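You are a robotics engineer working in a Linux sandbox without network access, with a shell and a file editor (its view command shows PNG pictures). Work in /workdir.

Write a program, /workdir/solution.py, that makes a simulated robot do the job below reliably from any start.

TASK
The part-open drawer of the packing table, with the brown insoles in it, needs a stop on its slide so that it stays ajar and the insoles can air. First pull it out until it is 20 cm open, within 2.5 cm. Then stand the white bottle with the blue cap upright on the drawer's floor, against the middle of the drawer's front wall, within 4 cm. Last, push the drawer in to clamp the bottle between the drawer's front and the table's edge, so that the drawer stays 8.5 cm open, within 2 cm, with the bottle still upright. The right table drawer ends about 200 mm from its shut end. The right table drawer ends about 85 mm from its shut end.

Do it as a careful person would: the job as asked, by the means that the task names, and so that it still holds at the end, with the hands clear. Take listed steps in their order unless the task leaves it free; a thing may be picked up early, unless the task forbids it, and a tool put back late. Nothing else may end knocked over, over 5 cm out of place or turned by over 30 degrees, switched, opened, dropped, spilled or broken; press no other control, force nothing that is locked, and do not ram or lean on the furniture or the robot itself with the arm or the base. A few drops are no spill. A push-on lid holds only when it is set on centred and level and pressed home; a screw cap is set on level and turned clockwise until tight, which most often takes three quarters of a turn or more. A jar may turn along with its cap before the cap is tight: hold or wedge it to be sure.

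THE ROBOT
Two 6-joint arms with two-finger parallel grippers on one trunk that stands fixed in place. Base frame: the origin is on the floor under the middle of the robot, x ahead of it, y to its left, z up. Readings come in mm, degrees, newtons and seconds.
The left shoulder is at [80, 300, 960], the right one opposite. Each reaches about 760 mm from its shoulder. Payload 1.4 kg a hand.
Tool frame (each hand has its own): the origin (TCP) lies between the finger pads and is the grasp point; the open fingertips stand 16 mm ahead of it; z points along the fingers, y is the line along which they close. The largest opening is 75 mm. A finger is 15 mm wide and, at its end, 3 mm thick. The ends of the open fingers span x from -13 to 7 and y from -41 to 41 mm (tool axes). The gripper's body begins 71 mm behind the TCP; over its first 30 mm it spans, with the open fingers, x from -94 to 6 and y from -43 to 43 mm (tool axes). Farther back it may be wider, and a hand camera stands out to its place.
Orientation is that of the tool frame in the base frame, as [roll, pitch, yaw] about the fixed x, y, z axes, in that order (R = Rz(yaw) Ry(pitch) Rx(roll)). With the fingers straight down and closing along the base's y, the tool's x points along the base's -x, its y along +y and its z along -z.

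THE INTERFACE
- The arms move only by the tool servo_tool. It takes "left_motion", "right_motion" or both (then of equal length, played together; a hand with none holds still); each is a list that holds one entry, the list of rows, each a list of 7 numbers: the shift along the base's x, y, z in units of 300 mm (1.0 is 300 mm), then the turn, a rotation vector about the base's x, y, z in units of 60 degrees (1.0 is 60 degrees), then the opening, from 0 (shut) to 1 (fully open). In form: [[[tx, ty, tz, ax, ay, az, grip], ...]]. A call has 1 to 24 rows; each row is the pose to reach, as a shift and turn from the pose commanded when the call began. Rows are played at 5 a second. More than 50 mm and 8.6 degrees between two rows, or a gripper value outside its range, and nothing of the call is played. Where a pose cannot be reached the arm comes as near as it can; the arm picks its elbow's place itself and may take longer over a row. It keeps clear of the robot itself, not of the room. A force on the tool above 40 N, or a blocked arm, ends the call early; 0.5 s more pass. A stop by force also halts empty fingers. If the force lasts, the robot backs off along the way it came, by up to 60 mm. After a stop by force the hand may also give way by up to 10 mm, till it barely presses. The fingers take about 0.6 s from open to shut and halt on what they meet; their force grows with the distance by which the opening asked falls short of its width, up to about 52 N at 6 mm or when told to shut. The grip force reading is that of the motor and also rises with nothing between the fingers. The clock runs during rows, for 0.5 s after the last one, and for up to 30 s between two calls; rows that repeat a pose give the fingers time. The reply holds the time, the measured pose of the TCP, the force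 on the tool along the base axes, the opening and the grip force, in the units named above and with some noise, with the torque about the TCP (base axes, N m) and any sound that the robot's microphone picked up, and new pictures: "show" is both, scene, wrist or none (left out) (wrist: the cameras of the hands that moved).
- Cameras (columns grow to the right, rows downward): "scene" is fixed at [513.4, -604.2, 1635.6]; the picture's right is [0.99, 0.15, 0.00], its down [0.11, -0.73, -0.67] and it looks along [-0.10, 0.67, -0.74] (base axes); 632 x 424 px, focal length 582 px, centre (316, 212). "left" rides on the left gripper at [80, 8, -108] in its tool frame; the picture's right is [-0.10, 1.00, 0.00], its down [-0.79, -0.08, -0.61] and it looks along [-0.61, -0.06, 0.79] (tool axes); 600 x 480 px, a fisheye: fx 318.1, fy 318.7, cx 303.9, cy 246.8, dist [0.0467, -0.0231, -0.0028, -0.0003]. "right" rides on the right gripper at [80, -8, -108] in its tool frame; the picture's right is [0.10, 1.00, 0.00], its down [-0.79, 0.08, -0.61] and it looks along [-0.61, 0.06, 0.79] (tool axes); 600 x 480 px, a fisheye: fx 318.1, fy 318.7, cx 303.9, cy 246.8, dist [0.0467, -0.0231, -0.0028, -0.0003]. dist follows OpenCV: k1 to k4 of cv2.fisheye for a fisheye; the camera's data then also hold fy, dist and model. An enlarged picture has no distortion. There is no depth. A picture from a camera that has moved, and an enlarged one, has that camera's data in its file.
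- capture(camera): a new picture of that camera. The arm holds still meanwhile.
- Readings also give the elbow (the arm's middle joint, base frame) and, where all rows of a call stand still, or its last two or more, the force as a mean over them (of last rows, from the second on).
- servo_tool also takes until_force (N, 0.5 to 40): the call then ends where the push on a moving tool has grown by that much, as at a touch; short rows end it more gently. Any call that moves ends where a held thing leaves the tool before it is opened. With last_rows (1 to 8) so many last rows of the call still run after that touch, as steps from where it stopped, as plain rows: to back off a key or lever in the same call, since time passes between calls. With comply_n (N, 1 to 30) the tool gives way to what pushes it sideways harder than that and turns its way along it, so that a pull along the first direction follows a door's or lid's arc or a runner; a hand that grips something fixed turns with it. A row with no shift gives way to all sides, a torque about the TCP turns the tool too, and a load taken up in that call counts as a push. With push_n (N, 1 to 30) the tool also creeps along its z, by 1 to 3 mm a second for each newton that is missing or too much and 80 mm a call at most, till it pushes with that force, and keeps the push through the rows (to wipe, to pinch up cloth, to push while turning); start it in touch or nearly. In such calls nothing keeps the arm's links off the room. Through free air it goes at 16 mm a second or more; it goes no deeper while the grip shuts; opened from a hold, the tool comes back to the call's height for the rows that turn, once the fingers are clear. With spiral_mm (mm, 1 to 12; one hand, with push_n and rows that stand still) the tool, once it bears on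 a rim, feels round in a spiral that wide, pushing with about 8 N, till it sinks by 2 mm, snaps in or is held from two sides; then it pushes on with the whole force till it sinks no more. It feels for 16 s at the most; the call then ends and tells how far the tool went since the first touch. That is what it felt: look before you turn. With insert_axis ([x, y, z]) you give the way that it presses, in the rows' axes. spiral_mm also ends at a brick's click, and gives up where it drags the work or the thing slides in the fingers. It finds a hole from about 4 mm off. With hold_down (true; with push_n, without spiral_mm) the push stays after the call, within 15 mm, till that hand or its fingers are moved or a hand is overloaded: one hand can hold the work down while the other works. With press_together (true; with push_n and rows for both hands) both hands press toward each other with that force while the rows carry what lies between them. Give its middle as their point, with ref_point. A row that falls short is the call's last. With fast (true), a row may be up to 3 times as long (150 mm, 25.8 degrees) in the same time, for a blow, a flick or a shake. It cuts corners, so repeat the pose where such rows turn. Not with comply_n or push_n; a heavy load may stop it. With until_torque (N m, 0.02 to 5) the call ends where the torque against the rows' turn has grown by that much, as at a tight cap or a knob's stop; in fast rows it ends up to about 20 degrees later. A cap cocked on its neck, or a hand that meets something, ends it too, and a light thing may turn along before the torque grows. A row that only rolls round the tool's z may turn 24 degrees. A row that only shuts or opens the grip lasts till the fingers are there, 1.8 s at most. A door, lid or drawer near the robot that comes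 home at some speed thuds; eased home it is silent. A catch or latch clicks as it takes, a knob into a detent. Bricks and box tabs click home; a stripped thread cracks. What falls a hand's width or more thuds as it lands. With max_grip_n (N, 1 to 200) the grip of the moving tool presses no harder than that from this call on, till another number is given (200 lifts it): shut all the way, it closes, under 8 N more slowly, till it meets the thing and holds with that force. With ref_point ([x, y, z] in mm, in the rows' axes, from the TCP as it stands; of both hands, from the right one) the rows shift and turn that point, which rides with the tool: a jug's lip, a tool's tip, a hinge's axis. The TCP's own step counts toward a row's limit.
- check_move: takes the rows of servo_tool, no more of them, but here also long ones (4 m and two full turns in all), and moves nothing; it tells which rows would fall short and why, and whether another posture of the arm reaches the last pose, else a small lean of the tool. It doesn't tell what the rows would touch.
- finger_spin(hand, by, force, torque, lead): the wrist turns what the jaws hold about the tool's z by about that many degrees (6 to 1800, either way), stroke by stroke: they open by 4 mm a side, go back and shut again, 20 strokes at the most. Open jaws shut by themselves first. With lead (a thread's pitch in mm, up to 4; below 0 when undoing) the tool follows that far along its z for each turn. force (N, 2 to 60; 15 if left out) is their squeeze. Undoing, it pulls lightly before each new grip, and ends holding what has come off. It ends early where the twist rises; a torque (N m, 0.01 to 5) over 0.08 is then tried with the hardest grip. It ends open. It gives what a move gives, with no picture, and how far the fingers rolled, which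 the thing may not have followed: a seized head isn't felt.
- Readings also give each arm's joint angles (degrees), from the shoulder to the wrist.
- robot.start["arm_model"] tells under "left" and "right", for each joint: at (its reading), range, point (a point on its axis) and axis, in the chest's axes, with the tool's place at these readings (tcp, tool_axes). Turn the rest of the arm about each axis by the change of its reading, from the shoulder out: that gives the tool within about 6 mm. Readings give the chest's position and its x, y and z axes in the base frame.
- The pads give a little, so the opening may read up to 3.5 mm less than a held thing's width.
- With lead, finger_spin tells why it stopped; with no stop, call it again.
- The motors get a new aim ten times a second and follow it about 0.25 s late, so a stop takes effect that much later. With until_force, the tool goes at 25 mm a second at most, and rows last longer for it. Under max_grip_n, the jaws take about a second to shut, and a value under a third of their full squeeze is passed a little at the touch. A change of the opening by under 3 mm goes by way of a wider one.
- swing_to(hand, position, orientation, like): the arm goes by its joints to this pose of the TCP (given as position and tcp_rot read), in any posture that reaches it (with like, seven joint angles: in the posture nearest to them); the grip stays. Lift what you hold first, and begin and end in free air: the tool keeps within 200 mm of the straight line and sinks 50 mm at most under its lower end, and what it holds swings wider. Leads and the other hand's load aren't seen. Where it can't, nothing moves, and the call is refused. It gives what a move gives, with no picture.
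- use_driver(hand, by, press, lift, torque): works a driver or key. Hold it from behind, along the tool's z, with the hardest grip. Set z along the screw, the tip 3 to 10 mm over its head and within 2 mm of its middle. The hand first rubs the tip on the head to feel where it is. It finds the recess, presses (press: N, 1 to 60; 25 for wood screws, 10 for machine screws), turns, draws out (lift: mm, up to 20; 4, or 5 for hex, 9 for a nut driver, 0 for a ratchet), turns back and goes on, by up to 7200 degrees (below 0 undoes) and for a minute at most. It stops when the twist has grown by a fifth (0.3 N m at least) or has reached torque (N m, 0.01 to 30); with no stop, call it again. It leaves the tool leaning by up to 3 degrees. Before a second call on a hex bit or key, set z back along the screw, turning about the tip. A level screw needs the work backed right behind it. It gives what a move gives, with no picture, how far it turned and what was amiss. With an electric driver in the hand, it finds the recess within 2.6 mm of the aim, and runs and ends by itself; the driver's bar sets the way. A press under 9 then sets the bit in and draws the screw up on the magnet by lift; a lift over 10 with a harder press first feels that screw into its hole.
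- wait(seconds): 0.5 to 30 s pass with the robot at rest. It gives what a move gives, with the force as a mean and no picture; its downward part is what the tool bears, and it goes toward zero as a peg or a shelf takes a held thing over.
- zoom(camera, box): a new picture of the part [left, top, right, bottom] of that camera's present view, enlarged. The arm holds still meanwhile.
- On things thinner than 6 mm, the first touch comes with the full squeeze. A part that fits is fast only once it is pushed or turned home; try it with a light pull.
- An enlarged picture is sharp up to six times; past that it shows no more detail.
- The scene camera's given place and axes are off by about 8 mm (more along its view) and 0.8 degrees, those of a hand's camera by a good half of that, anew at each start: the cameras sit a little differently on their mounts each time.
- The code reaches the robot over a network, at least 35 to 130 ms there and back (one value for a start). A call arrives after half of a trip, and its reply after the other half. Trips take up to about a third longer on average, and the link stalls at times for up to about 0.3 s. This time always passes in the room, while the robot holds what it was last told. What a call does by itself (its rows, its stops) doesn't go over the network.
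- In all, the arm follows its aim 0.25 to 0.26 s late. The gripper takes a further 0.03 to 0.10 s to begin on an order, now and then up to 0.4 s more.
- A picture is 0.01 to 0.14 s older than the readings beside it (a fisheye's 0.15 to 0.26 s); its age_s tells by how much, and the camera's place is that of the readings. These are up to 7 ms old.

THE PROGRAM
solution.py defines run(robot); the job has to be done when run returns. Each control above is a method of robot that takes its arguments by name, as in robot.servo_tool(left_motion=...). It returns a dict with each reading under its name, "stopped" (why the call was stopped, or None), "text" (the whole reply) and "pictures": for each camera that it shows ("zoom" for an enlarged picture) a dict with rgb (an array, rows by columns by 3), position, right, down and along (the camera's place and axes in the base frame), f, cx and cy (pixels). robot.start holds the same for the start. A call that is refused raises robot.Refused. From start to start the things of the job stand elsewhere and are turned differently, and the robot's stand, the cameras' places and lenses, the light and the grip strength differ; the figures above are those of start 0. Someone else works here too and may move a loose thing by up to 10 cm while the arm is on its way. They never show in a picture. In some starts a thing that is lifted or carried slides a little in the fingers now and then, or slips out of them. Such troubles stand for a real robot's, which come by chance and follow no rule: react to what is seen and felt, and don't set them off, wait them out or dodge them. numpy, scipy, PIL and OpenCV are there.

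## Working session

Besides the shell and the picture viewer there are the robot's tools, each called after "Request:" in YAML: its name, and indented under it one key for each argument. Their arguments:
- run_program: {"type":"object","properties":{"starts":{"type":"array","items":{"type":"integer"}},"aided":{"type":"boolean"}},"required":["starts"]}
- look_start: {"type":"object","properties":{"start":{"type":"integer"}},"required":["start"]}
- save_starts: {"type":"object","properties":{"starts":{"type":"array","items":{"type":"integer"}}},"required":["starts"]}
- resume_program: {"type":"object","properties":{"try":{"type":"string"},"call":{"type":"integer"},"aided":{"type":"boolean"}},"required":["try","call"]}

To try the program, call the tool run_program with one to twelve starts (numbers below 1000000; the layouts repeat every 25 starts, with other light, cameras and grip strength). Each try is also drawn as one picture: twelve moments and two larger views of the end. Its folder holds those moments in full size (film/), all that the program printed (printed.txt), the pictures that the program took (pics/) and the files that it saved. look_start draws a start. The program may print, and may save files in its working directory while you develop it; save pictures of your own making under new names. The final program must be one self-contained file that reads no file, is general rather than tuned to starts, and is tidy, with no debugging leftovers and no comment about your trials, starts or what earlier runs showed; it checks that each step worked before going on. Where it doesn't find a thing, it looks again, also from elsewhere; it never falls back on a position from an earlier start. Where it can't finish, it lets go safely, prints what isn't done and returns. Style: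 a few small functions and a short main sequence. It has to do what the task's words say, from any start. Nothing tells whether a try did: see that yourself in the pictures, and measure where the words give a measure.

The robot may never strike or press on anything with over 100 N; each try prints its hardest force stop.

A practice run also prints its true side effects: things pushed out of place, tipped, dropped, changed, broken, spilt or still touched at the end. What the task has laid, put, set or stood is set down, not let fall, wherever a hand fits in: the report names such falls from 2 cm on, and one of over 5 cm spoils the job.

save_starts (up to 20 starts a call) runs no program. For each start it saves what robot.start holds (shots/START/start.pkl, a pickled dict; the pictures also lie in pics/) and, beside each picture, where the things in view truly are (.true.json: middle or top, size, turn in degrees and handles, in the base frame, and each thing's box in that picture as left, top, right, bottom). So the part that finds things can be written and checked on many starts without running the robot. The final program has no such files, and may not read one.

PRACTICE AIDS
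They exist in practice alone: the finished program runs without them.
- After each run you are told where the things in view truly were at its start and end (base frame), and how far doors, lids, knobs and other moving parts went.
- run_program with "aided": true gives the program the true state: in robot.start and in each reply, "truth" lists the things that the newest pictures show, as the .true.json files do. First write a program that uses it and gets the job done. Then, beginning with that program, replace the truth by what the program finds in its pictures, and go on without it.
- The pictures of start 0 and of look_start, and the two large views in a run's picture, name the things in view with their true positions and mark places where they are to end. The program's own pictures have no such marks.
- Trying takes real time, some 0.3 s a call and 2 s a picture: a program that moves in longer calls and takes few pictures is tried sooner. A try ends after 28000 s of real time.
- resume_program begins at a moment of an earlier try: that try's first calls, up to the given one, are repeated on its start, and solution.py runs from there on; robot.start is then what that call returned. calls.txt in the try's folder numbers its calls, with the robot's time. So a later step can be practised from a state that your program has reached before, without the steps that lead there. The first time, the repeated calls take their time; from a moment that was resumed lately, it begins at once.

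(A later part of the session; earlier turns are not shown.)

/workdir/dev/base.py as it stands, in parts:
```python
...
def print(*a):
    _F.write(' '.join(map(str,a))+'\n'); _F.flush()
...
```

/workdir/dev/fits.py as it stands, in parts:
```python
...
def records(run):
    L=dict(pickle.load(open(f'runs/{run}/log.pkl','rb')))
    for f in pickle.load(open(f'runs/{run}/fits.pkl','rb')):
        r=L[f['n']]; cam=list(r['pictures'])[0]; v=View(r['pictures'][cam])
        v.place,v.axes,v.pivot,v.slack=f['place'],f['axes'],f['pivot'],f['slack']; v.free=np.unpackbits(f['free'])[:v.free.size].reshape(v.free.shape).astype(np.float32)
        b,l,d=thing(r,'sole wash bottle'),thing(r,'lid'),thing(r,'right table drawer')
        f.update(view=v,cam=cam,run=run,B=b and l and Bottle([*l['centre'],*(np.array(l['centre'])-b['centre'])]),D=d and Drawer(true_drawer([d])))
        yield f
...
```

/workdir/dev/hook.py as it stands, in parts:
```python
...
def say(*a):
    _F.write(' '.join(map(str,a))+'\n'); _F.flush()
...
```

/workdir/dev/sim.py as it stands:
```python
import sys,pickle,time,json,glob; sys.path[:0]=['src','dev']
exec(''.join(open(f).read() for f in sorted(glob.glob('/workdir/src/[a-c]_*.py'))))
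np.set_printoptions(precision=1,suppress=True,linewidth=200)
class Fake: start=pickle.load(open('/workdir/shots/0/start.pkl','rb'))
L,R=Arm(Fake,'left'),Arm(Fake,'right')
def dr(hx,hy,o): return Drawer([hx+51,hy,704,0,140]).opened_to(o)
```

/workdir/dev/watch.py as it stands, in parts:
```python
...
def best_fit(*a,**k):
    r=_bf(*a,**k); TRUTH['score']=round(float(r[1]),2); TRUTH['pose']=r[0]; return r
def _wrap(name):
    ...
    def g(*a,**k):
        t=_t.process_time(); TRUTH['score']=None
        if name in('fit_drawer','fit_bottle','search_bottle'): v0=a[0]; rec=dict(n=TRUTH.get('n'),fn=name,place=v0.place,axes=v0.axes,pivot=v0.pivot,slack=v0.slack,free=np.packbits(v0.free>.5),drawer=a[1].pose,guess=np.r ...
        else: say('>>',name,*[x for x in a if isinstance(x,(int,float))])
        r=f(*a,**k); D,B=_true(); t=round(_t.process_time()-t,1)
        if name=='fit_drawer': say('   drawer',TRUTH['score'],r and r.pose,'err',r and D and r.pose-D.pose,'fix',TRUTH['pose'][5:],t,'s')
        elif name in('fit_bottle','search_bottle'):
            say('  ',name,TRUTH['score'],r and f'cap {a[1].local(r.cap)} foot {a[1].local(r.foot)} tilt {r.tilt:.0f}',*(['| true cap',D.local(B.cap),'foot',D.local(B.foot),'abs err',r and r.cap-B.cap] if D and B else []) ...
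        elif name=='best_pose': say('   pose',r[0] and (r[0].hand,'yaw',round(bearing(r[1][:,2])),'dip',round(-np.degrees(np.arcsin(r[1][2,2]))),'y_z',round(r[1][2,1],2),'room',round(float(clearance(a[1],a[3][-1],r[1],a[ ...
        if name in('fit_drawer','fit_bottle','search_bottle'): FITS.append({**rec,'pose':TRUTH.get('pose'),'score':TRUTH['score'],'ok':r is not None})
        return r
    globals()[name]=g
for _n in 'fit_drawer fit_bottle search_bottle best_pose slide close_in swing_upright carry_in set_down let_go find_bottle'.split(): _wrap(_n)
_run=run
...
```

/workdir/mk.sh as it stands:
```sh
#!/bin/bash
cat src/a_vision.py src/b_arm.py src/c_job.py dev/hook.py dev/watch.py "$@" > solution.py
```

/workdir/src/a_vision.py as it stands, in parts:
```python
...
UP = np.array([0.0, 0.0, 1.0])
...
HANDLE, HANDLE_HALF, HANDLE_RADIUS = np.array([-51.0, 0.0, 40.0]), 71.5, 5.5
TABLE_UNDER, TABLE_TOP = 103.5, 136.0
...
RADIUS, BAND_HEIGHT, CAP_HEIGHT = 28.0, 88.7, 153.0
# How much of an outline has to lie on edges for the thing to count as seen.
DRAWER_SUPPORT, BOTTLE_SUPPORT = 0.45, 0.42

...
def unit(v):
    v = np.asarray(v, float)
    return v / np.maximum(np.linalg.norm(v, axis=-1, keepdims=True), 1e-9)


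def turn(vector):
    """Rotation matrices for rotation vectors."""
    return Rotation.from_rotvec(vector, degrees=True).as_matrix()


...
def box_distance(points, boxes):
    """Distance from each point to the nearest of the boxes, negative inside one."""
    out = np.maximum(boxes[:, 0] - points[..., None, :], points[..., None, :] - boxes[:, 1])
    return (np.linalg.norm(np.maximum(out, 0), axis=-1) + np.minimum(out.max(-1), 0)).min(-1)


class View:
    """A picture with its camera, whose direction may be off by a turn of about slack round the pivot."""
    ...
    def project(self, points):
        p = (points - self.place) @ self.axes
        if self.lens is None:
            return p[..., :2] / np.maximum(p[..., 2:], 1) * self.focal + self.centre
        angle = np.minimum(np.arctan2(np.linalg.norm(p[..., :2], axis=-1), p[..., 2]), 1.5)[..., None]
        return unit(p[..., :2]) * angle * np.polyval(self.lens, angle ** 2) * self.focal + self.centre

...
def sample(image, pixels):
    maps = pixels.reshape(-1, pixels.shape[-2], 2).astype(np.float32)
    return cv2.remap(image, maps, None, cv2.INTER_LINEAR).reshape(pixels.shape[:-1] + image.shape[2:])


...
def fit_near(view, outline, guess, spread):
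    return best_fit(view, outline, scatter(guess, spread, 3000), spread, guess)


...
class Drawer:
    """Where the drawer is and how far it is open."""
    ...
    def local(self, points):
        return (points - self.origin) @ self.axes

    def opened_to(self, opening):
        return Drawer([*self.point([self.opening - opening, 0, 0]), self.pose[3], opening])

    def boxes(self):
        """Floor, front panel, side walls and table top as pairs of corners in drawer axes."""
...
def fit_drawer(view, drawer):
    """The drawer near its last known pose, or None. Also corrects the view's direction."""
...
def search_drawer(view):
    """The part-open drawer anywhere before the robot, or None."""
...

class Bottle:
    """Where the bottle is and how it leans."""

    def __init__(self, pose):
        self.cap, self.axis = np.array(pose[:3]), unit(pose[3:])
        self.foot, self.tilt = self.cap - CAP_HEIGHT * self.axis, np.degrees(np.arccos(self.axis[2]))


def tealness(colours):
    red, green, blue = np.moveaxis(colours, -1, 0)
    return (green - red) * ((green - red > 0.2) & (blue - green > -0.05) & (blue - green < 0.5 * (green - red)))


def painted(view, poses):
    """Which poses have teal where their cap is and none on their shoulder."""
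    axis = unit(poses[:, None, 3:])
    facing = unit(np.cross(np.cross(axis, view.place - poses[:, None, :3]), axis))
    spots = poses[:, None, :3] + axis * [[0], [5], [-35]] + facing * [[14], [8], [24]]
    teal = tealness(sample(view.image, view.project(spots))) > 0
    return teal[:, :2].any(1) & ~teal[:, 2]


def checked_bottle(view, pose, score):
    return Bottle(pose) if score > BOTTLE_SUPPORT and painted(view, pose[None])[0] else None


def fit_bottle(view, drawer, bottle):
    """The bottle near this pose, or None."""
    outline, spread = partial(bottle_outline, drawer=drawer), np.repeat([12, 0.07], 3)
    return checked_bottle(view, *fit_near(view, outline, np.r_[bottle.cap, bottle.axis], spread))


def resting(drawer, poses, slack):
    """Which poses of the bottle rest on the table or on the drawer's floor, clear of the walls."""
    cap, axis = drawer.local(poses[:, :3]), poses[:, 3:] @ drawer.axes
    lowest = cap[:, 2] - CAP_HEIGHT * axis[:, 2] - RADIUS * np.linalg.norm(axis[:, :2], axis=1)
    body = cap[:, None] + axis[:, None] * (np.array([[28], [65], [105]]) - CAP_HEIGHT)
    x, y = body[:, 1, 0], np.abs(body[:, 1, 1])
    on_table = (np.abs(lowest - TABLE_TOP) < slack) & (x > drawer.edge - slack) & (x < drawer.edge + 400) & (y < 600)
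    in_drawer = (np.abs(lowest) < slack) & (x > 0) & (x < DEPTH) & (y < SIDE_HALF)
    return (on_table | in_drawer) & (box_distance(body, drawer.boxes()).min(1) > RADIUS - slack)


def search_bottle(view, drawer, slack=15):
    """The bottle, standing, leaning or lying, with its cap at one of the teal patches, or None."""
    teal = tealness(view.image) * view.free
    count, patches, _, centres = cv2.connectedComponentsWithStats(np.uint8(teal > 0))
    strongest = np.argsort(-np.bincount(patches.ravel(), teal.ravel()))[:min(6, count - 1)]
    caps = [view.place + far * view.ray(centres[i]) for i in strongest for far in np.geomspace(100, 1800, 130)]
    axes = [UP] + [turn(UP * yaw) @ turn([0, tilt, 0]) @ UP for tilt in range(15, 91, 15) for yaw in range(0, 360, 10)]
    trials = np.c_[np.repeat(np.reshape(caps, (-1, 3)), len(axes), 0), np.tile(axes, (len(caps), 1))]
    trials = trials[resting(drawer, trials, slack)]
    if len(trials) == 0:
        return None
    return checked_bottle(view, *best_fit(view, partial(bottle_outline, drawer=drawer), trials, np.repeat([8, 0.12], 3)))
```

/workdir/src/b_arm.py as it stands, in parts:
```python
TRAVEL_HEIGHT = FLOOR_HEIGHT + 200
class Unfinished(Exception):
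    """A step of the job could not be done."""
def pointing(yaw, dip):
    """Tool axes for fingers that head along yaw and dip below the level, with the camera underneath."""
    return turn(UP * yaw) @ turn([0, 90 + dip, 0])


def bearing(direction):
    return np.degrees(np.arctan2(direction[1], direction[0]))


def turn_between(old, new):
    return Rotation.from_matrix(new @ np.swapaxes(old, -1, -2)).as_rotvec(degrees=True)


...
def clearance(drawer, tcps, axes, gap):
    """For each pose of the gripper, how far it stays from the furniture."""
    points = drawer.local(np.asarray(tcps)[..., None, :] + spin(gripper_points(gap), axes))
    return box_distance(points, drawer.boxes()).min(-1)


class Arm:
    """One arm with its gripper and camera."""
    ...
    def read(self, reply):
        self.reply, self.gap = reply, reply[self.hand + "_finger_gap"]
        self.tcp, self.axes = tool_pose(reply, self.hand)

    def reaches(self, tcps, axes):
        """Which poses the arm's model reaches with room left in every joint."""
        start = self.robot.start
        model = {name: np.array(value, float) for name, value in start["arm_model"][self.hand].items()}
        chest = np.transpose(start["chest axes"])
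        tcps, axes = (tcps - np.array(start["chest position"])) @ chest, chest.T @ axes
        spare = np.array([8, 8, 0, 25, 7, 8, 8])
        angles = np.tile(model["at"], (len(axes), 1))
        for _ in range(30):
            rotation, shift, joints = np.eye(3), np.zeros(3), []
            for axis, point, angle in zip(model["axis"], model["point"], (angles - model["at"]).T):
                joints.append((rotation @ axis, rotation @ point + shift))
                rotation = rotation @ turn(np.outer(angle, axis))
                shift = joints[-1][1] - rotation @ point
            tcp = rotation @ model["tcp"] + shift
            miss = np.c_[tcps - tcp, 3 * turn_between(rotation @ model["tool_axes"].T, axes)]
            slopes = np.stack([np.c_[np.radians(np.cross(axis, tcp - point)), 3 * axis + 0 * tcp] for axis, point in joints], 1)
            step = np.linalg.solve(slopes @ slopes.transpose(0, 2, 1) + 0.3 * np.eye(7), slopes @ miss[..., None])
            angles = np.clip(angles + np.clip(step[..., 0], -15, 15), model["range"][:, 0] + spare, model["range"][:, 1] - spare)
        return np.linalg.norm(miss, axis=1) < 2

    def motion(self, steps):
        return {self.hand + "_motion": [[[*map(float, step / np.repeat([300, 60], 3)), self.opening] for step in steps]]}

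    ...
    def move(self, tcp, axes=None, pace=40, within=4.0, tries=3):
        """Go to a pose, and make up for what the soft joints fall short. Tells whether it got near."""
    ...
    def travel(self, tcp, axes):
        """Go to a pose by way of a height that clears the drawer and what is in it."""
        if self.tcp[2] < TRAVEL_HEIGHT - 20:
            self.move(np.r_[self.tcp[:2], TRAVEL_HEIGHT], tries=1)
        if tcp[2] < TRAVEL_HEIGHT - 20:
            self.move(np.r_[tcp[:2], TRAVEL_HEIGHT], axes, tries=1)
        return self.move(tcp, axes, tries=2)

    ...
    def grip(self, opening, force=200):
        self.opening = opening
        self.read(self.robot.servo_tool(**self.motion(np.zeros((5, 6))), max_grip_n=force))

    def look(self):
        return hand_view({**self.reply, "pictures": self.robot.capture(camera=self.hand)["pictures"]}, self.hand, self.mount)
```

```bash
cd /workdir && python - <<'E'
p='src/a_vision.py'; s=open(p).read()
a=s.index('class Bottle:'); b=s.index('def resting(')
s=s[:a]+'''class Bottle:
    """Where the bottle is and how it leans, with the drawer as the same picture shows it."""

    def __init__(self, pose, drawer, score=0):
        self.cap, self.axis, self.drawer, self.score = np.array(pose[:3]), unit(pose[3:]), drawer, score
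        self.foot, self.tilt = self.cap - CAP_HEIGHT * self.axis, np.degrees(np.arccos(self.axis[2]))


def tealness(colours):
    red, green, blue = np.moveaxis(colours, -1, 0)
    return (green - red) * ((green - red > 0.2) & (blue - green > -0.05) & (blue - green < 0.5 * (green - red)))


def painted(view, poses):
    """Which poses have teal where their cap is and white on their shoulder."""
    axis = unit(poses[:, None, 3:])
    facing = unit(np.cross(np.cross(axis, view.place - poses[:, None, :3]), axis))
    spots = poses[:, None, :3] + axis * [[0], [5], [-32], [-48]] + facing * [[14], [8], [22], [28]]
    colours = sample(view.image, view.project(spots))
    cap, shoulder = colours[:, :2], colours[:, 2:]
    white = (np.ptp(shoulder, axis=-1) < 0.2) & (shoulder[..., 0] > cap[..., :1].min(1) + 0.5)
    return (tealness(cap) > 0).any(1) & white.all(1)


def fit_bottle(view, drawer, guess, spread=12):
    """The bottle near this pose, or None."""
    pose, score = fit_near(view, partial(bottle_outline, drawer=drawer), guess, np.repeat([spread, 0.07], 3))
    return Bottle(pose, drawer, score) if score > BOTTLE_SUPPORT else None


'''+s[b:]
a=s.index('    trials = trials[resting')
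s=s[:a]+'''    trials = trials[resting(drawer, trials, slack)]
    trials = trials[painted(view, trials)] if len(trials) else trials
    if len(trials) == 0:
        return None
    pose, score = best_fit(view, partial(bottle_outline, drawer=drawer), trials, np.repeat([8, 0.12], 3))
    return Bottle(pose, drawer, score) if score > BOTTLE_SUPPORT and painted(view, pose[None])[0] else None
'''
open(p,'w').write(s)

p='src/b_arm.py'; s=open(p).read()
a=s.index('    def reaches('); b=s.index('    def motion(')
s=s[:a]+'''    def strain(self, tcps, axes):
        """For each pose, how much too near their ends the joints come; infinite where out of reach."""
        start = self.robot.start
        model = {name: np.array(value, float) for name, value in start["arm_model"][self.hand].items()}
        chest = np.transpose(start["chest axes"])
        tcps, axes = (tcps - np.array(start["chest position"])) @ chest, chest.T @ axes
        angles, (low, high) = np.tile(model["at"], (len(axes), 1)), model["range"].T
        for _ in range(25):
            rotation, shift, joints = np.eye(3), np.zeros(3), []
            for axis, point, angle in zip(model["axis"], model["point"], (angles - model["at"]).T):
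                joints.append((rotation @ axis, rotation @ point + shift))
                rotation = rotation @ turn(np.outer(angle, axis))
                shift = joints[-1][1] - rotation @ point
            tcp = rotation @ model["tcp"] + shift
            miss = np.c_[tcps - tcp, 3 * turn_between(rotation @ model["tool_axes"].T, axes)]
            slopes = np.stack([np.c_[np.radians(np.cross(axis, tcp - point)), 3 * axis + 0 * tcp] for axis, point in joints], 1)
            step = np.linalg.solve(slopes @ slopes.transpose(0, 2, 1) + 0.3 * np.eye(7), slopes @ miss[..., None])
            angles = np.clip(angles + np.clip(step[..., 0], -15, 15), low + [2, 2, 0, 18, 2, 2, 2], high)
        excess = np.maximum(low + [15, 15, 0, 55, 15, 15, 15] - angles, angles - high + [15, 15, 0, 15, 15, 15, 15])
        return np.where(np.linalg.norm(miss, axis=1) < 2, np.maximum(excess, 0).sum(1), np.inf)

'''+s[b:]
open(p,'w').write(s)
E
cat > src/c_job.py <<'E'


PULLED, CLAMPED, WIDE_OPEN = 200.0, 85.0, 300.0
GRIP_HEIGHT = 150.0  # the bottle is taken by its cap, which stands out above the drawer's walls
TIPPED = 15.0  # a bottle that leans more than this does not stand
GRASPS = np.array([pointing(yaw, dip) for yaw in range(0, 360, 10) for dip in range(-20, 201, 10)])


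class Bench:
    """The two arms and the drawer."""

    def __init__(self, robot):
        self.robot, self.drawer = robot, None
        self.arms = [Arm(robot, "right"), Arm(robot, "left")]

    def scene(self):
        return View(self.robot.capture(camera="scene")["pictures"]["scene"])

    def other(self, arm):
        return self.arms[arm is self.arms[0]]

    def park(self):
        for arm in self.arms:
            arm.park()

    def peer(self, arm):
        """A picture along the inside of the front wall."""
        arm.opening = 1.0
        arm.travel(self.drawer.point([45, arm.side * 170, 205]), pointing(self.drawer.pose[3] - arm.side * 90, 58))
        return arm.look()

    def views(self):
        """Pictures of the drawer and the table from one place after another."""
        self.park()
        yield self.scene()
        for arm in self.arms:
            yield self.peer(arm)
            arm.travel(self.drawer.point([self.drawer.edge - 130, arm.side * 130, 330]), pointing(-arm.side * 25, 40))
            yield arm.look()
            arm.park()


def find_drawer(bench):
    for attempt in range(1, 4):
        bench.drawer, confirmed = search_drawer(bench.scene()), False
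        for arm in bench.arms:
            seen = bench.drawer and fit_drawer(arm.look(), bench.drawer)
            if seen:
                bench.drawer, confirmed = seen, True
        if confirmed:
            return
        for arm in bench.arms:
            arm.move(arm.home[0] + attempt * np.array([-30, 50 * arm.side, 0]))
    raise Unfinished("the drawer was not found")


def sight_bottle(bench, view):
    drawer = fit_drawer(view, bench.drawer)
    return search_bottle(view, drawer) if drawer else search_bottle(view, bench.drawer, slack=30)


def find_bottle(bench):
    """The first clear sighting of the bottle, else the best one, else None."""
    sightings = []
    for view in bench.views():
        sightings += filter(None, [sight_bottle(bench, view)])
        if sightings and sightings[-1].score > CLEAR_SUPPORT:
            break
    return max(sightings, key=lambda bottle: bottle.score, default=None)


def upon(axis):
    """The shortest turn that lays the upward direction along axis."""
    return turn(unit(np.cross(UP, axis)) * np.degrees(np.arccos(np.clip(axis[2], -1, 1))))


def facing(arm, point, dip):
    """Tool axes that head from the arm's shoulder toward a point."""
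    return pointing(bearing(point - [0, arm.home[0][1], 0]), dip)


def rate_poses(arm, drawer, options, route, wish, gap):
    """A cost for each choice of tool axes along a route: low where easy for the arm, roomy and as wished."""
    room = np.min([clearance(drawer, tcp, options, gap) for tcp in route], axis=0)
    cost = np.linalg.norm(turn_between(wish, options), axis=1) - 4 * np.minimum(room, 15)
    cost[(room < -2) | (cost > 130)] = np.inf
    for tcp, most in ((route[-1], np.inf), (route[0], 60), (route[-1] + 80 * UP, 60)):
        left = np.isfinite(cost)
        if left.any():
            cost[left] += np.minimum(arm.strain(np.broadcast_to(tcp, (len(cost), 3))[left], options[left]), most)
    return cost


def slide(bench, opening, within):
    """Take the drawer by its handle and bring it to an opening, or as near as it goes."""
    ends = np.array([bench.drawer.point(HANDLE), bench.drawer.opened_to(opening).point(HANDLE)])
    arm = min(bench.arms, key=lambda arm: np.linalg.norm(ends[0] - arm.home[0]))
    leans = [bench.drawer.axes @ turn([0, -19, 0]) @ pointing(-arm.side * 90, dip) for dip in (73, 83, 63, 93, 53)]
    axes = min(leans, key=lambda axes: arm.strain(ends, np.array([axes, axes])).sum())
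    bench.park()
    arm.opening = 0.55
    arm.travel(ends[0] - 130 * axes[:, 2], axes)
    for attempt in range(4):
        seen = fit_drawer(arm.look(), bench.drawer) or bench.drawer
        if seen is not bench.drawer and abs(seen.opening - opening) < within:
            bench.drawer = bench.drawer.opened_to(seen.opening)
            return arm.park()
        way = seen.inward * (seen.opening - opening)
        arm.move(seen.point(HANDLE), axes, pace=20)
        arm.grip(0)
        begin = arm.tcp
        if 7 < arm.gap < 18:
            arm.move(begin + way, pace=10, tries=2 if opening < CLAMPED else 3)
            bench.drawer = bench.drawer.opened_to(seen.opening - (arm.tcp - begin) @ seen.inward)
            arm.shift(-12 * unit(way))
        arm.grip(0.55)
        arm.move(arm.tcp - 130 * axes[:, 2], axes, tries=2)
    raise Unfinished(f"the drawer is {bench.drawer.opening:.0f} mm open instead of {opening:.0f} mm")


def neck(bottle):
    return bottle.foot + GRIP_HEIGHT * bottle.axis


def jaw_opening(bottle):
    return 0.62 if bottle.tilt > TIPPED else 1.0


def plan_grasp(arms, bottle):
    """The arm and the tool axes that take the cap best, or twice None."""
    options = upon(bottle.axis if bottle.tilt > TIPPED else UP) @ GRASPS
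    options = options[options[:, 2, 2] < 0.05]
    route = [neck(bottle) - back * options[..., 2] for back in (100, 60, 30)] + [neck(bottle)]
    costs = [rate_poses(arm, bottle.drawer, options, route, facing(arm, bottle.cap, 30 + 0.45 * bottle.tilt),
                        75 * jaw_opening(bottle)) + 0.3 * np.linalg.norm(bottle.cap - arm.home[0]) for arm in arms]
    arm, option = np.unravel_index(np.argmin(costs), np.shape(costs))
    return (arms[arm], options[option]) if np.isfinite(np.min(costs)) else (None, None)


def close_in(bench, arm, axes, bottle):
    """Bring the open fingers round the cap, looking on the way. Gives the bottle as last seen, or None."""
    arm.opening = jaw_opening(bottle)
    arm.travel(np.maximum(neck(bottle) - 120 * axes[:, 2], [-np.inf, -np.inf, TRAVEL_HEIGHT]), axes)
    bottle = sight_bottle(bench, arm.look())
    axes = bottle and plan_grasp([arm], bottle)[1]
    if axes is None:
        return None
    arm.opening = jaw_opening(bottle)
    for back in (100, 45, 0) if bottle.tilt < TIPPED else (100, 60):
        arm.move(neck(bottle) - back * axes[:, 2], axes, pace=20, within=3)
        bottle = fit_bottle(arm.look(), bottle.drawer, np.r_[bottle.cap, bottle.axis])
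        if bottle is None:
            return None
    return bottle if arm.move(neck(bottle), axes, pace=15, within=2, tries=4) else None


def felt_drawer(bench, arm, bottle):
    """The drawer at the height at which the arm that has its fingers round the cap reads it."""
    tilt = np.radians(bottle.tilt * (bottle.tilt > TIPPED))
    surface = arm.tcp[2] - GRIP_HEIGHT * np.cos(tilt) - RADIUS * np.sin(tilt)
    on_table = surface > bench.drawer.origin[2] + TABLE_TOP / 2
    return Drawer([*bench.drawer.origin[:2], surface - TABLE_TOP * on_table, *bench.drawer.pose[3:]]), on_table


def holds(arm):
    return arm.opening == 0 and 22 < arm.gap < 40


def swing_upright(arm, drawer, bottle, on_table):
    """Raise a tipped bottle by its cap, held so lightly that it swings round and hangs straight."""
    x, y, _ = drawer.local(bottle.foot)
    end = drawer.point([x, y, TABLE_TOP + 170] if on_table else [85, np.clip(y, -60, 0), 170])
    begin, axes = arm.tcp, arm.axes
    rotation = turn_between(axes, facing(arm, end, 20 if on_table else 45))
    arm.grip(0, force=5)
    for part in (0.2, 0.4, 0.6, 0.8, 1):
        if holds(arm):
            shares = [part, part, np.sin(part * np.pi / 2)]
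            arm.move(begin + (end - begin) * shares, turn(rotation * part ** 2) @ axes, pace=12, tries=2)


def carry_in(arm, drawer, on_table):
    """Lift the bottle and take it to hang over the drawer's floor, clear of the walls."""
    route = drawer.point([[70, 0, GRIP_HEIGHT + 45], [45, 0, GRIP_HEIGHT + 25], [RADIUS, 0, GRIP_HEIGHT]])
    options = turn(np.outer(range(-60, 61, 5), UP)) @ arm.axes
    wish = facing(arm, route[-1], -np.degrees(np.arcsin(arm.axes[2, 2])))
    costs = rate_poses(arm, drawer, options, route, wish, arm.gap)
    axes = options[np.argmin(costs)] if np.isfinite(costs.min()) else arm.axes
    height = route[-1, 2] + (TABLE_TOP + 30 if on_table else 35)
    for tcp, axes in ((np.r_[arm.tcp[:2], height], arm.axes), (np.r_[route[0, :2], height + 10], axes), (route[0], axes)):
        if holds(arm):
            arm.move(tcp, axes, pace=20, within=10, tries=2)


def line_up(bench, arm, drawer):
    """Steer the hanging bottle upright to the front wall by the other hand's camera. Gives its foot's height."""
    watcher = bench.other(arm)
    view = bench.peer(watcher)
    seen = fit_drawer(view, bench.drawer) or bench.drawer
    place, axes, offset = view.place, view.axes, seen.origin - drawer.origin + (CAP_HEIGHT - GRIP_HEIGHT) * UP
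    for x, height in ((45, 30), (RADIUS + 6, 22), (RADIUS + 2, 18), (RADIUS + 2, 18), (RADIUS + 2, 18)):
        view.place, view.axes = place, axes
        bottle = fit_bottle(view, seen, np.r_[arm.tcp + offset, UP], 8) or Bottle(np.r_[arm.tcp + offset, UP], seen)
        offset = (offset + bottle.cap - arm.tcp) / 2
        cap, foot = seen.local(bottle.cap), seen.local(bottle.foot)
        if not holds(arm) or max(abs(cap[0] - x), abs(foot[0] - x)) < 3 and x < RADIUS + 3:
            break
        way = [x - cap[0], -drawer.local(arm.tcp)[1], height - foot[2]]
        arm.move(arm.tcp + drawer.axes @ way, upon(bottle.axis).T @ arm.axes, pace=8, within=3, tries=2)
        view = watcher.look()
    return seen.local(arm.tcp + offset)[2] - CAP_HEIGHT


def lower(arm, height):
    """Go down in short steps until the floor takes the bottle."""
    floor, stalls = arm.tcp[2] - height, 0
    for _ in range(14):
        before = arm.tcp[2]
        if stalls == 2 or before < floor - 20 or not holds(arm) or not arm.shift(-5 * UP, pace=3):
            return
        stalls = stalls + 1 if before - arm.tcp[2] < 2 and arm.tcp[2] < floor + 12 else 0


def let_go(arm):
    arm.grip(0.9)
    arm.move(arm.tcp - 30 * arm.axes[:, 2] + 50 * UP, pace=20, tries=1)
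    arm.park()


def move_bottle(bench, arm, axes, bottle):
    """Take the bottle and set it down by the front wall. Tells whether it stayed in the hand."""
    bench.other(arm).park()
    bottle = close_in(bench, arm, axes, bottle)
    if bottle is None:
        return False
    drawer, on_table = felt_drawer(bench, arm, bottle)
    if bottle.tilt > TIPPED:
        swing_upright(arm, drawer, bottle, on_table)
    arm.grip(0)
    carry_in(arm, drawer, on_table)
    if holds(arm):
        lower(arm, line_up(bench, arm, drawer))
    held = holds(arm)
    let_go(arm)
    return held


def in_place(bottle):
    x, y, z = bottle.drawer.local(bottle.foot)
    return bottle.tilt < 8 and abs(x - RADIUS) < 9 and abs(y) < 30 and abs(z) < 15


def stand_bottle(bench):
    """Take the bottle from wherever it is to the front wall, until it is seen standing there."""
    for attempt in range(5):
        bottle = find_bottle(bench)
        arm, axes = plan_grasp(bench.arms, bottle) if bottle else (None, None)
        if arm is None and bench.drawer.opening > WIDE_OPEN - 25:
            raise Unfinished("the bottle is out of sight or out of reach")
        if arm is None:
            slide(bench, WIDE_OPEN, 25)
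        elif move_bottle(bench, arm, axes, bottle):
            bottle = sight_bottle(bench, bench.other(arm).look())
            if bottle and in_place(bottle):
                return
    raise Unfinished("the bottle does not stand against the front wall")


def run(robot):
    bench = Bench(robot)
    try:
        find_drawer(bench)
        slide(bench, PULLED, 10)
        stand_bottle(bench)
        slide(bench, CLAMPED - 10, 18)
    except Unfinished as reason:
        print("Not done:", reason)
    bench.park()
E
sed -i 's/^DRAWER_SUPPORT, BOTTLE_SUPPORT = 0.45, 0.42/DRAWER_SUPPORT, BOTTLE_SUPPORT, CLEAR_SUPPORT = 0.45, 0.38, 0.55/' src/a_vision.py
python - <<'E'
p='/workdir/dev/watch.py'; s=open(p).read()
s=s.replace("Bottle([*l['centre'],*(np.array(l['centre'])-b['centre'])])","Bottle([*l['centre'],*(np.array(l['centre'])-b['centre'])],D)")
s=s.replace("guess=np.r_[a[2].cap,a[2].axis] if","guess=a[2] if")
a=s.index("        elif name=='best_pose'"); b=s.index("        if name in('fit_drawer','fit_bottle','search_bottle'): FITS")
s=s[:a]+"""        elif name=='plan_grasp': say('   pose',r[0] and (r[0].hand,'yaw',round(bearing(r[1][:,2])),'dip',round(-np.degrees(np.arcsin(r[1][2,2]))),'y_z',round(float(r[1][2,1]),2),'room',round(float(clearance(a[1].drawer,neck(a[1]),r[1],75*jaw_opening(a[1]))))),t,'s')
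"""+s[b:]
s=s.replace("best_pose slide close_in swing_upright carry_in set_down let_go find_bottle","plan_grasp slide close_in swing_upright carry_in line_up lower let_go find_bottle")
open(p,'w').write(s)
p='/workdir/dev/fits.py'; s=open(p).read()
s=s.replace("b['centre'])]),D=","b['centre'])],None),D=")
open(p,'w').write(s)
E
./mk.sh && python -c "
import sys; sys.path.insert(0,'dev')
from sim import *
D=dr(432,30,200)
for cap in ([639,-18,993],[700,36,993],[590,-88,993],[740,0,993],[780,0,993],[460,30,857]):
    t=time.time(); a,G=plan_grasp([L,R],Bottle([*cap,0,0,1],D)); print(a and (a.hand,round(bearing(G[:,2])),round(np.degrees(np.arcsin(-G[2,2])))),time.time()-t)
"
```

```text
('right', 20, 20) 1.134570598602295
('left', -20, 10) 1.037346601486206
('right', 20, 30) 1.2275352478027344
('left', -20, 0) 1.208559274673462
None 1.1307358741760254
('left', -30, 30) 1.2295951843261719
```

```bash
cd /workdir && python - <<'E'
p='src/b_arm.py'; s=open(p).read()
s=s.replace("""    return box_distance(points, drawer.boxes()).min(-1)
""","""    handle = HANDLE + np.array([[[-6, -HANDLE_HALF - 6, -6], [40, HANDLE_HALF + 6, 6]]])
    return box_distance(points, np.vstack([drawer.boxes(), handle])).min(-1)
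""")
open(p,'w').write(s)
E
./mk.sh
```

```text
(no output)
```

Request:
run_program:
  starts: [0,3,8,15]
  aided: true

```text
start 0: the program ran to its end; ended at 392 s after 259 calls; force stops 0; side effects: none; picture: runs/016_start0/film.png
truly, at the start (base frame, mm): right table drawer middle [609.0, 30.0, 732.0], slid to 140.0 (shut 0.0, open 340.0); sole wash bottle middle [639.0, -18.0, 919.0], turned -101.0 degrees; right insole middle [645.0, 149.0, 709.0], turned -92.0 degrees; right insole middle [651.0, 151.0, 706.0], turned -89.0 degrees; lid middle [639.0, -18.0, 993.0], turned -101.0 degrees; emergency stop button middle [679.0, -572.0, 929.0], slid to 0.0 (shut 0.0, open 8.0); red stop button middle [679.0, -638.0, 912.0], slid to -0.0 (shut 0.0, open 4.0)
truly, at the end (base frame, mm): right table drawer middle [551.0, 30.0, 732.0], slid to 197.9 (shut 0.0, open 340.0); sole wash bottle middle [474.0, 18.0, 783.0], turned -91.0 degrees; inside of the right drawer top [625.0, 30.0, 704.0], turned -90.0 degrees; lid middle [474.0, 18.0, 857.0], turned -91.0 degrees; right insole middle [587.0, 149.0, 709.0], turned -92.0 degrees; right insole middle [593.0, 151.0, 706.0], turned -89.0 degrees; emergency stop button middle [679.0, -572.0, 929.0], slid to 0.0 (shut 0.0, open 8.0); left insole middle [695.0, -79.0, 706.0], turned -90.0 degrees; red stop button middle [679.0, -638.0, 912.0], slid to -0.0 (shut 0.0, open 4.0); left insole middle [700.0, 39.0, 706.0], turned -90.0 degrees
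truly, parts that move: right table drawer slides from 0 (shut) to 340 (open) mm: 140 at the start, 140 to 197.9 on the way, 197.9 at the end; emergency stop button slides from 0 (shut) to 8 (open) mm: 0 at the start, 0 to 0 on the way, 0 at the end; red stop button slides from 0 (shut) to 4 (open) mm: -0 at the start, -0 to -0 on the way, -0 at the end; detector power button slides from 0 (shut) to 3 (open) mm: -0 at the start, -0 to -0 on the way, -0 at the end; small right shoe tongue turns from 0 (shut) to -55 (open) degrees: -50 at the start, -50 to -50 on the way, -50 at the end
Not done: the bottle does not stand against the front wall

start 3: the program ran to its end; ended at 136 s after 86 calls; force stops 0; side effects: none; picture: runs/016_start3/film.png
truly, at the start (base frame, mm): right table drawer middle [659.0, 80.0, 732.0], slid to 140.0 (shut 0.0, open 340.0); sole wash bottle middle [701.0, 23.0, 919.0], turned -157.0 degrees; inside of the right drawer top [733.0, 80.0, 704.0], turned -90.0 degrees; right insole middle [695.0, 199.0, 709.0], turned -92.0 degrees; right insole middle [701.0, 201.0, 706.0], turned -89.0 degrees; emergency stop button middle [729.0, -522.0, 929.0], slid to 0.0 (shut 0.0, open 8.0); lid middle [701.0, 23.0, 993.0], turned -157.0 degrees; red stop button middle [729.0, -588.0, 912.0], slid to -0.0 (shut 0.0, open 4.0)
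truly, at the end (base frame, mm): right table drawer middle [715.0, 80.0, 732.0], slid to 83.5 (shut 0.0, open 340.0); sole wash bottle middle [621.0, 82.0, 783.0], turned -161.0 degrees; lid middle [619.0, 82.0, 858.0], turned -161.0 degrees; emergency stop button middle [729.0, -522.0, 929.0], slid to 0.0 (shut 0.0, open 8.0); right insole middle [751.0, 199.0, 709.0], turned -92.0 degrees; right insole middle [758.0, 201.0, 706.0], turned -89.0 degrees; red stop button middle [729.0, -588.0, 912.0], slid to -0.0 (shut 0.0, open 4.0)
truly, parts that move: right table drawer slides from 0 (shut) to 340 (open) mm: 140 at the start, 83.5 to 197.7 on the way, 83.5 at the end; emergency stop button slides from 0 (shut) to 8 (open) mm: 0 at the start, 0 to 0 on the way, 0 at the end; red stop button slides from 0 (shut) to 4 (open) mm: -0 at the start, -0 to -0 on the way, -0 at the end; detector power button slides from 0 (shut) to 3 (open) mm: -0 at the start, -0 to -0 on the way, -0 at the end; small right shoe strap turns from 0 (shut) to 47 (open) degrees: 22 at the start, 22 to 22 on the way, 22 at the end; small right shoe tongue turns from 0 (shut) to -55 (open) degrees: -50 at the start, -50 to -50 on the way, -50 at the end; small right shoe strap middle turns from 0 (shut) to 43 (open) degrees: 17.9 at the start, 17.9 to 17.9 on the way, 17.9 at the end; small right shoe strap root turns from 0 (shut) to 33 (open) degrees: 8 at the start, 8 to 8 on the way, 8 at the end

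start 8: the program ran to its end; ended at 394 s after 248 calls; force stops 0; side effects: none; picture: runs/016_start8/film.png
truly, at the start (base frame, mm): right table drawer middle [659.0, 30.0, 732.0], slid to 140.0 (shut 0.0, open 340.0); sole wash bottle middle [717.0, -8.0, 919.0], turned -168.0 degrees; right insole middle [695.0, 149.0, 709.0], turned -92.0 degrees; right insole middle [701.0, 151.0, 706.0], turned -89.0 degrees; emergency stop button middle [729.0, -572.0, 929.0], slid to 0.0 (shut 0.0, open 8.0); lid middle [717.0, -8.0, 993.0], turned -168.0 degrees
truly, at the end (base frame, mm): right table drawer middle [599.0, 30.0, 732.0], slid to 199.7 (shut 0.0, open 340.0); sole wash bottle middle [523.0, 36.0, 783.0], turned -179.0 degrees; inside of the right drawer top [673.0, 30.0, 704.0], turned -90.0 degrees; lid middle [523.0, 36.0, 857.0], turned -179.0 degrees; right insole middle [635.0, 149.0, 709.0], turned -92.0 degrees; right insole middle [642.0, 151.0, 706.0], turned -89.0 degrees; emergency stop button middle [729.0, -572.0, 929.0], slid to 0.0 (shut 0.0, open 8.0); left insole middle [743.0, -79.0, 706.0], turned -90.0 degrees
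truly, parts that move: right table drawer slides from 0 (shut) to 340 (open) mm: 140 at the start, 140 to 199.7 on the way, 199.7 at the end; emergency stop button slides from 0 (shut) to 8 (open) mm: 0 at the start, 0 to 0 on the way, 0 at the end; detector power button slides from 0 (shut) to 3 (open) mm: -0 at the start, -0 to -0 on the way, -0 at the end; small right shoe strap turns from 0 (shut) to 47 (open) degrees: 22 at the start, 22 to 22 on the way, 22 at the end; small right shoe strap middle turns from 0 (shut) to 43 (open) degrees: 17.9 at the start, 17.9 to 17.9 on the way, 17.9 at the end
Not done: the bottle does not stand against the front wall

start 15: the program ran to its end; ended at 313 s after 193 calls; force stops 0; side effects: none; picture: runs/016_start15/film.png
truly, at the start (base frame, mm): right table drawer middle [559.0, 30.0, 732.0], slid to 140.0 (shut 0.0, open 340.0); sole wash bottle middle [616.0, -17.0, 919.0], turned 18.0 degrees; inside of the right drawer top [633.0, 30.0, 704.0], turned -90.0 degrees; right insole middle [595.0, 149.0, 709.0], turned -92.0 degrees; right insole middle [601.0, 151.0, 706.0], turned -89.0 degrees; emergency stop button middle [629.0, -572.0, 929.0], slid to 0.0 (shut 0.0, open 8.0); lid middle [616.0, -17.0, 993.0], turned 18.0 degrees; red stop button middle [629.0, -638.0, 912.0], slid to -0.0 (shut 0.0, open 4.0); left insole middle [702.0, -79.0, 706.0], turned -90.0 degrees; left insole middle [708.0, 39.0, 706.0], turned -90.0 degrees
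truly, at the end (base frame, mm): right table drawer middle [500.0, 30.0, 732.0], slid to 199.2 (shut 0.0, open 340.0); sole wash bottle middle [423.0, 17.0, 783.0], turned 23.0 degrees; inside of the right drawer top [574.0, 30.0, 704.0], turned -90.0 degrees; right insole middle [536.0, 149.0, 709.0], turned -92.0 degrees; right insole middle [542.0, 151.0, 706.0], turned -89.0 degrees; lid middle [423.0, 17.0, 857.0], turned 23.0 degrees; emergency stop button middle [629.0, -572.0, 929.0], slid to 0.0 (shut 0.0, open 8.0); left insole middle [643.0, -79.0, 706.0], turned -90.0 degrees; left insole middle [649.0, 39.0, 706.0], turned -90.0 degrees; red stop button middle [629.0, -638.0, 912.0], slid to -0.0 (shut 0.0, open 4.0)
truly, parts that move: right table drawer slides from 0 (shut) to 340 (open) mm: 140 at the start, 140 to 199.2 on the way, 199.2 at the end; emergency stop button slides from 0 (shut) to 8 (open) mm: 0 at the start, 0 to 0 on the way, 0 at the end; red stop button slides from 0 (shut) to 4 (open) mm: -0 at the start, -0 to -0 on the way, -0 at the end; detector power button slides from 0 (shut) to 3 (open) mm: -0 at the start, -0 to -0 on the way, -0 at the end; small right shoe strap turns from 0 (shut) to 47 (open) degrees: 22 at the start, 22 to 22 on the way, 22 at the end; small right shoe strap root turns from 0 (shut) to 33 (open) degrees: 8 at the start, 8 to 8 on the way, 8 at the end; green start button slides from 0 (shut) to 4 (open) mm: -0 at the start, -0 to -0 on the way, -0 at the end
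Not done: the bottle does not stand against the front wall
```

```bash
cd /workdir && awk '/>> carry_in/{f=1} f{print} /search_bottle/&&f{exit}' runs/016_start0/trace.txt | cut -c1-170; awk '/>> lower/{f=1} f{print} /search_bottle/&&f{exit}' runs/016_start8/trace.txt | cut -c1-170
```

```text
>> carry_in
34 R t 53.1 3 d [ 0.   0.  29.9] [0. 0. 0.] -> [644.4, -26.1, 977.6] [-178.9, 66.5, -158.9] F [-1.9, -0.7, -2.6] gap 30.4 51.7 
35 R t 54.3 3 d [ 3.7  2.2 28. ] [ 1.3 -2.8 -0.1] -> [644.7, -26.2, 983.3] [-178.6, 66.3, -158.7] F [-1.2, -0.4, -5.4] gap 30.4 52.0 
36 R t 56.9 10 d [-151.2   56.1   32.3] [ 1.9 -2.7 15. ] -> [498.0, 30.2, 1027.3] [179.3, 70.2, -145.7] F [4.7, 3.8, -2.2] gap 30.4 52.4 
37 R t 57.8 2 d [ -4.5  -0.3 -11.7] [-0.7  0.3  0.1] -> [492.9, 28.6, 1014.8] [179.8, 69.4, -145.1] F [4.1, 3.2, -2.4] gap 30.4 51.9 
38 R t 60.0 8 d [   0.6    1.3 -130.2] [-0.1 -0.3 -0.1] -> [491.4, 29.7, 899.1] [-179.4, 71.1, -144.3] F [0.5, 0.1, 0.1] gap 30.4 52.2 
39 R t 61.0 2 d [  2.1   0.2 -14.5] [-0.8  1.3 -0.1] -> [490.2, 27.7, 880.4] [-179.3, 69.2, -144.2] F [-2.7, -2.6, -1.0] gap 30.4 52.2 
>> line_up
40 L t 64.4 14 d [ 73.5 -99.1  15.4] [-25.5 -26.  -86.8] -> [467.5, 202.4, 908.5] [-179.5, 31.5, 91.2] F [1.5, 0.6, 0.4] gap 74.9 0.1 
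41 capture {'camera': 'left'} B[483.0, 31.0, 824.0] tilt 1 cap[483.0, 31.0, 898.0] open 197.7
   drawer 0.65 [427.3  32.2 700.3   0.4 196. ] err [ 2.3  2.2 -3.7  0.4 -1.7] fix [-1.1 -3.8 -0.4] 0.7 s
   fit_bottle 0.54 cap [ 57.1   3.8 194.4] foot [56.  -0.1 41.4] tilt 2 | true cap [ 58.   1. 194.] foot [58.  1. 41.] abs err [ 1.5  5.4 -3.3] 1.0 s
42 R t 67.6 4 d [-12.2   2.1 -11.4] [ 1.5 -0.4 -0. ] -> [483.3, 29.7, 874.8] [178.6, 70.7, -146.5] F [1.2, 0.0, 0.0] gap 30.4 52.2 
43 R t 68.6 2 d [-5.3  0.1 -5.8] [0.  0.4 0.3] -> [476.9, 30.9, 868.8] [178.5, 70.6, -146.2] F [1.2, 0.5, -0.5] gap 30.4 52.1 
44 capture {'camera': 'left'} B[471.0, 34.0, 812.0] tilt 1 cap[470.0, 33.0, 887.0] open 197.7
   fit_bottle 0.51 cap [ 44.2   6.4 182.5] foot [45.2  5.  29.5] tilt 1 | true cap [ 45.   3. 183.] foot [47.  5. 30.] abs err [ 1.5  5.9 -4.2] 1.1 s
45 R t 70.9 3 d [-10.2  -1.2  -7.5] [ 0.5  0.4 -0. ] -> [465.7, 28.1, 860.1] [177.0, 70.3, -147.4] F [1.7, -0.2, 0.7] gap 30.4 52.5 
46 capture {'camera': 'left'} B[459.0, 32.0, 804.0] tilt 1 cap[459.0, 31.0, 878.0] open 197.7
   fit_bottle 0.52 cap [ 33.8   4.2 174.4] foot [32.2  4.6 21.4] tilt 1 | true cap [ 34.   1. 174.] foot [34.   3.1 21. ] abs err [ 2.2  5.6 -3.3] 1.0 s
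47 R t 73.1 2 d [-3.9  1.6 -3.4] [-0.1 -0.6 -0. ] -> [462.8, 30.4, 857.9] [177.5, 71.0, -147.1] F [1.2, -0.6, 1.0] gap 30.4 52.2 
48 capture {'camera': 'left'} B[457.0, 34.0, 802.0] tilt 1 cap[456.0, 33.0, 876.0] open 197.7
   fit_bottle 0.52 cap [ 31.    7.7 172.8] foot [29.1 11.5 19.9] tilt 2 | true cap [ 31.   3. 172.] foot [33.1  5.1 19. ] abs err [ 2.3  7.1 -2.8] 1.1 s
>> lower 19.361661344457957
49 R t 75.4 3 d [-0. -0. -5.] [0. 0. 0.] -> [462.7, 30.3, 853.5] [177.5, 71.1, -147.2] F [1.7, 0.6, 0.5] gap 30.4 52.4 
50 R t 76.6 3 d [-0. -0. -5.] [0. 0. 0.] -> [462.8, 30.4, 849.3] [177.6, 71.1, -147.1] F [-0.2, -1.5, 0.5] gap 30.4 52.4 
51 R t 77.8 3 d [-0. -0. -5.] [0. 0. 0.] -> [462.8, 30.7, 843.3] [177.6, 71.1, -147.1] F [0.4, -1.6, -0.4] gap 30.4 52.2 
52 R t 79.0 3 d [-0. -0. -5.] [0. 0. 0.] -> [462.5, 31.2, 839.6] [177.5, 71.2, -147.2] F [2.1, 0.1, 1.4] gap 30.4 51.7 
53 R t 80.1 3 d [-0. -0. -5.] [0. 0. 0.] -> [464.0, 32.2, 839.6] [177.1, 72.2, -147.6] F [0.5, 0.0, 0.7] gap 30.4 52.2 
54 R t 81.3 3 d [-0. -0. -5.] [0. 0. 0.] -> [465.4, 33.4, 839.3] [176.6, 73.3, -148.1] F [-1.9, -1.9, 4.4] gap 30.4 52.3 
>> let_go
55 R t 83.1 5 d [0. 0. 0.] [0. 0. 0.] -> [466.9, 34.6, 842.7] [176.0, 74.3, -148.7] F [-0.5, -0.6, 1.6] gap 67.3 0.0 
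56 R t 84.7 5 d [-23.5 -16.8  58.1] [0. 0. 0.] -> [446.8, 20.7, 901.8] [175.5, 75.4, -148.9] F [3.0, 1.7, -2.8] gap 67.3 0.1 
57 R t 87.9 13 d [ -52.9 -322.6  -17.1] [-24.7  73.1 -29.4] -> [390.7, -301.8, 888.7] [-179.7, -1.0, 179.8] F [-5.0, -0.3, -0.3] gap 67.3 0.1 
58 R t 88.8 2 d [ 3.2 -0.1 -4. ] [-0.  -0.3  0.3] -> [394.4, -302.8, 885.1] [-179.6, -0.8, 179.9] F [-1.7, 0.2, 0.6] gap 67.3 0.1 
59 capture {'camera': 'left'} B[465.0, 42.0, 783.0] tilt 0 cap[465.0, 42.0, 857.0] open 197.7
   drawer 0.67 [424.9  32.7 699.9   0.4 194.9] err [-0.1  2.7 -4.1  0.4 -2.8] fix [-1.2 -3.  -0.5] 0.8 s
   search_bottle 0.6 None | true cap [ 40.  12. 153.] foot [40. 12.  0.] abs err None 1.1 s
>> lower 19.426479400182956
46 R t 77.9 3 d [-0. -0. -5.] [0. 0. 0.] -> [492.8, 30.1, 874.9] [84.3, 87.8, 83.7] F [0.2, -2.4, 0.2] gap 30.7 51.5 
47 R t 79.1 3 d [-0. -0. -5.] [0. 0. 0.] -> [492.8, 29.3, 870.6] [78.9, 87.4, 78.3] F [0.0, -1.3, 0.3] gap 30.7 51.1 
48 R t 80.4 3 d [-0. -0. -5.] [0. 0. 0.] -> [492.7, 29.3, 865.9] [80.2, 87.5, 79.5] F [-1.2, -1.9, 0.9] gap 30.7 50.8 
49 R t 81.6 3 d [-0. -0. -5.] [0. 0. 0.] -> [492.8, 29.3, 861.1] [79.2, 87.4, 78.5] F [0.3, -1.3, 1.2] gap 30.7 51.0 
50 R t 82.8 3 d [-0. -0. -5.] [0. 0. 0.] -> [493.1, 30.1, 859.8] [74.8, 87.1, 74.1] F [-1.5, -4.0, 2.6] gap 30.7 50.7 
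51 R t 84.1 3 d [-0. -0. -5.] [0. 0. 0.] -> [494.3, 31.5, 859.7] [67.9, 86.3, 67.1] F [-1.5, -2.8, 3.5] gap 30.7 51.2 
>> let_go
52 R t 85.9 5 d [0. 0. 0.] [0. 0. 0.] -> [494.4, 31.7, 860.2] [68.2, 85.9, 67.4] F [-1.3, -2.3, 1.9] gap 67.6 0.1 
53 R t 87.3 4 d [-30.    0.4  49.2] [0. 0. 0.] -> [466.0, 34.5, 907.1] [64.6, 84.7, 64.0] F [1.5, 1.5, -3.2] gap 67.6 0.0 
54 R t 90.8 14 d [ -68.4 -334.5  -22.8] [-3.9 92.   4.2] -> [394.9, -300.0, 888.3] [-179.2, 0.6, -179.7] F [-4.4, -0.1, -0.8] gap 67.6 0.0 
55 R t 91.8 2 d [ 2.7  0.  -4. ] [0.4 0.4 0.1] -> [397.2, -299.7, 883.2] [-179.6, 0.0, -179.2] F [-4.1, 0.8, -0.1] gap 67.6 0.1 
56 capture {'camera': 'left'} B[512.0, 33.0, 783.0] tilt 0 cap[512.0, 33.0, 857.0] open 199.5
   drawer 0.62 [470.3  26.3 699.9  -0.7 199.3] err [-2.7 -3.7 -4.1 -0.7 -0.2] fix [-2.7 -0.5 -0.7] 0.8 s
   search_bottle 0.55 cap [ 38.6   3.  152.9] foot [39.9  5.3 -0. ] tilt 1 | true cap [ 39.   3. 153.] foot [39.  3.  0.] abs err [-3.1 -4.2 -4.2] 1.4 s
```

```bash
cd /workdir && cat > dev/t15.py <<'E'
from fits import *
import glob
for run in sys.argv[1:]:
  for f in records(run):
    if f['fn']=='search_bottle' and not f['ok']:
        v=f['view']; poses=f['pose'][None]
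        if poses.shape[1]!=6: print(run,f['n'],'no trials'); continue
        axis = unit(poses[:, None, 3:])
        facing = unit(np.cross(np.cross(axis, v.place - poses[:, None, :3]), axis))
        spots = poses[:, None, :3] + axis * [[0], [5], [-32], [-48]] + facing * [[14], [8], [22], [28]]
        print(run,f['n'],f['cam'],f['score'],(np.exp(sample(v.image,v.project(spots))[0])-20).round().astype(int).tolist(),f['B'] and poses[0,:3]-f['B'].cap)
E
python dev/t15.py 016_start0 016_start8 016_start15; grep -c "carry_in" runs/016*/trace.txt; grep stopped runs/016*/trace.txt | cut -c1-250
```

```text
016_start0 59 left 0.6 [[22, 51, 57], [21, 50, 56], [42, 58, 58], [67, 80, 77]] [   1.8 -104.6  -43. ]
016_start0 102 right 0.55 [[28, 79, 88], [27, 77, 87], [82, 105, 106], [95, 111, 108]] [ -1.4 108.3 -45. ]
016_start0 205 right 0.5 [[26, 70, 79], [27, 73, 82], [25, 67, 74], [76, 87, 79]] [ -2.9 111.8 -48.9]
016_start8 63 right 0.44 [[140, 126, 130], [143, 131, 134], [106, 95, 98], [102, 91, 94]] [  29.    53.  -102.9]
016_start8 66 right 0.61 [[34, 94, 110], [76, 174, 193], [35, 82, 94], [69, 94, 103]] [ 27.6  45.  -21.7]
016_start8 72 left 0.59 [[25, 68, 83], [27, 74, 89], [60, 78, 82], [126, 138, 139]] [  -0.3 -113.4  -43.5]
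runs/016_start0/trace.txt:5
runs/016_start15/trace.txt:5
runs/016_start3/trace.txt:1
runs/016_start8/trace.txt:5
runs/016_start15/trace.txt:125 R t 205.8 2 d [ -6.6  -5.6 -16.4] [-2.   2.5  0.1] -> [447.4, 35.6, 910.8] [-180.0, 63.5, -139.9] F [0.8, 0.2, -0.6] gap 0.0 39.6 stopped in row 2 (right hand): the held thing left the tool; the commanded pose is now th
```

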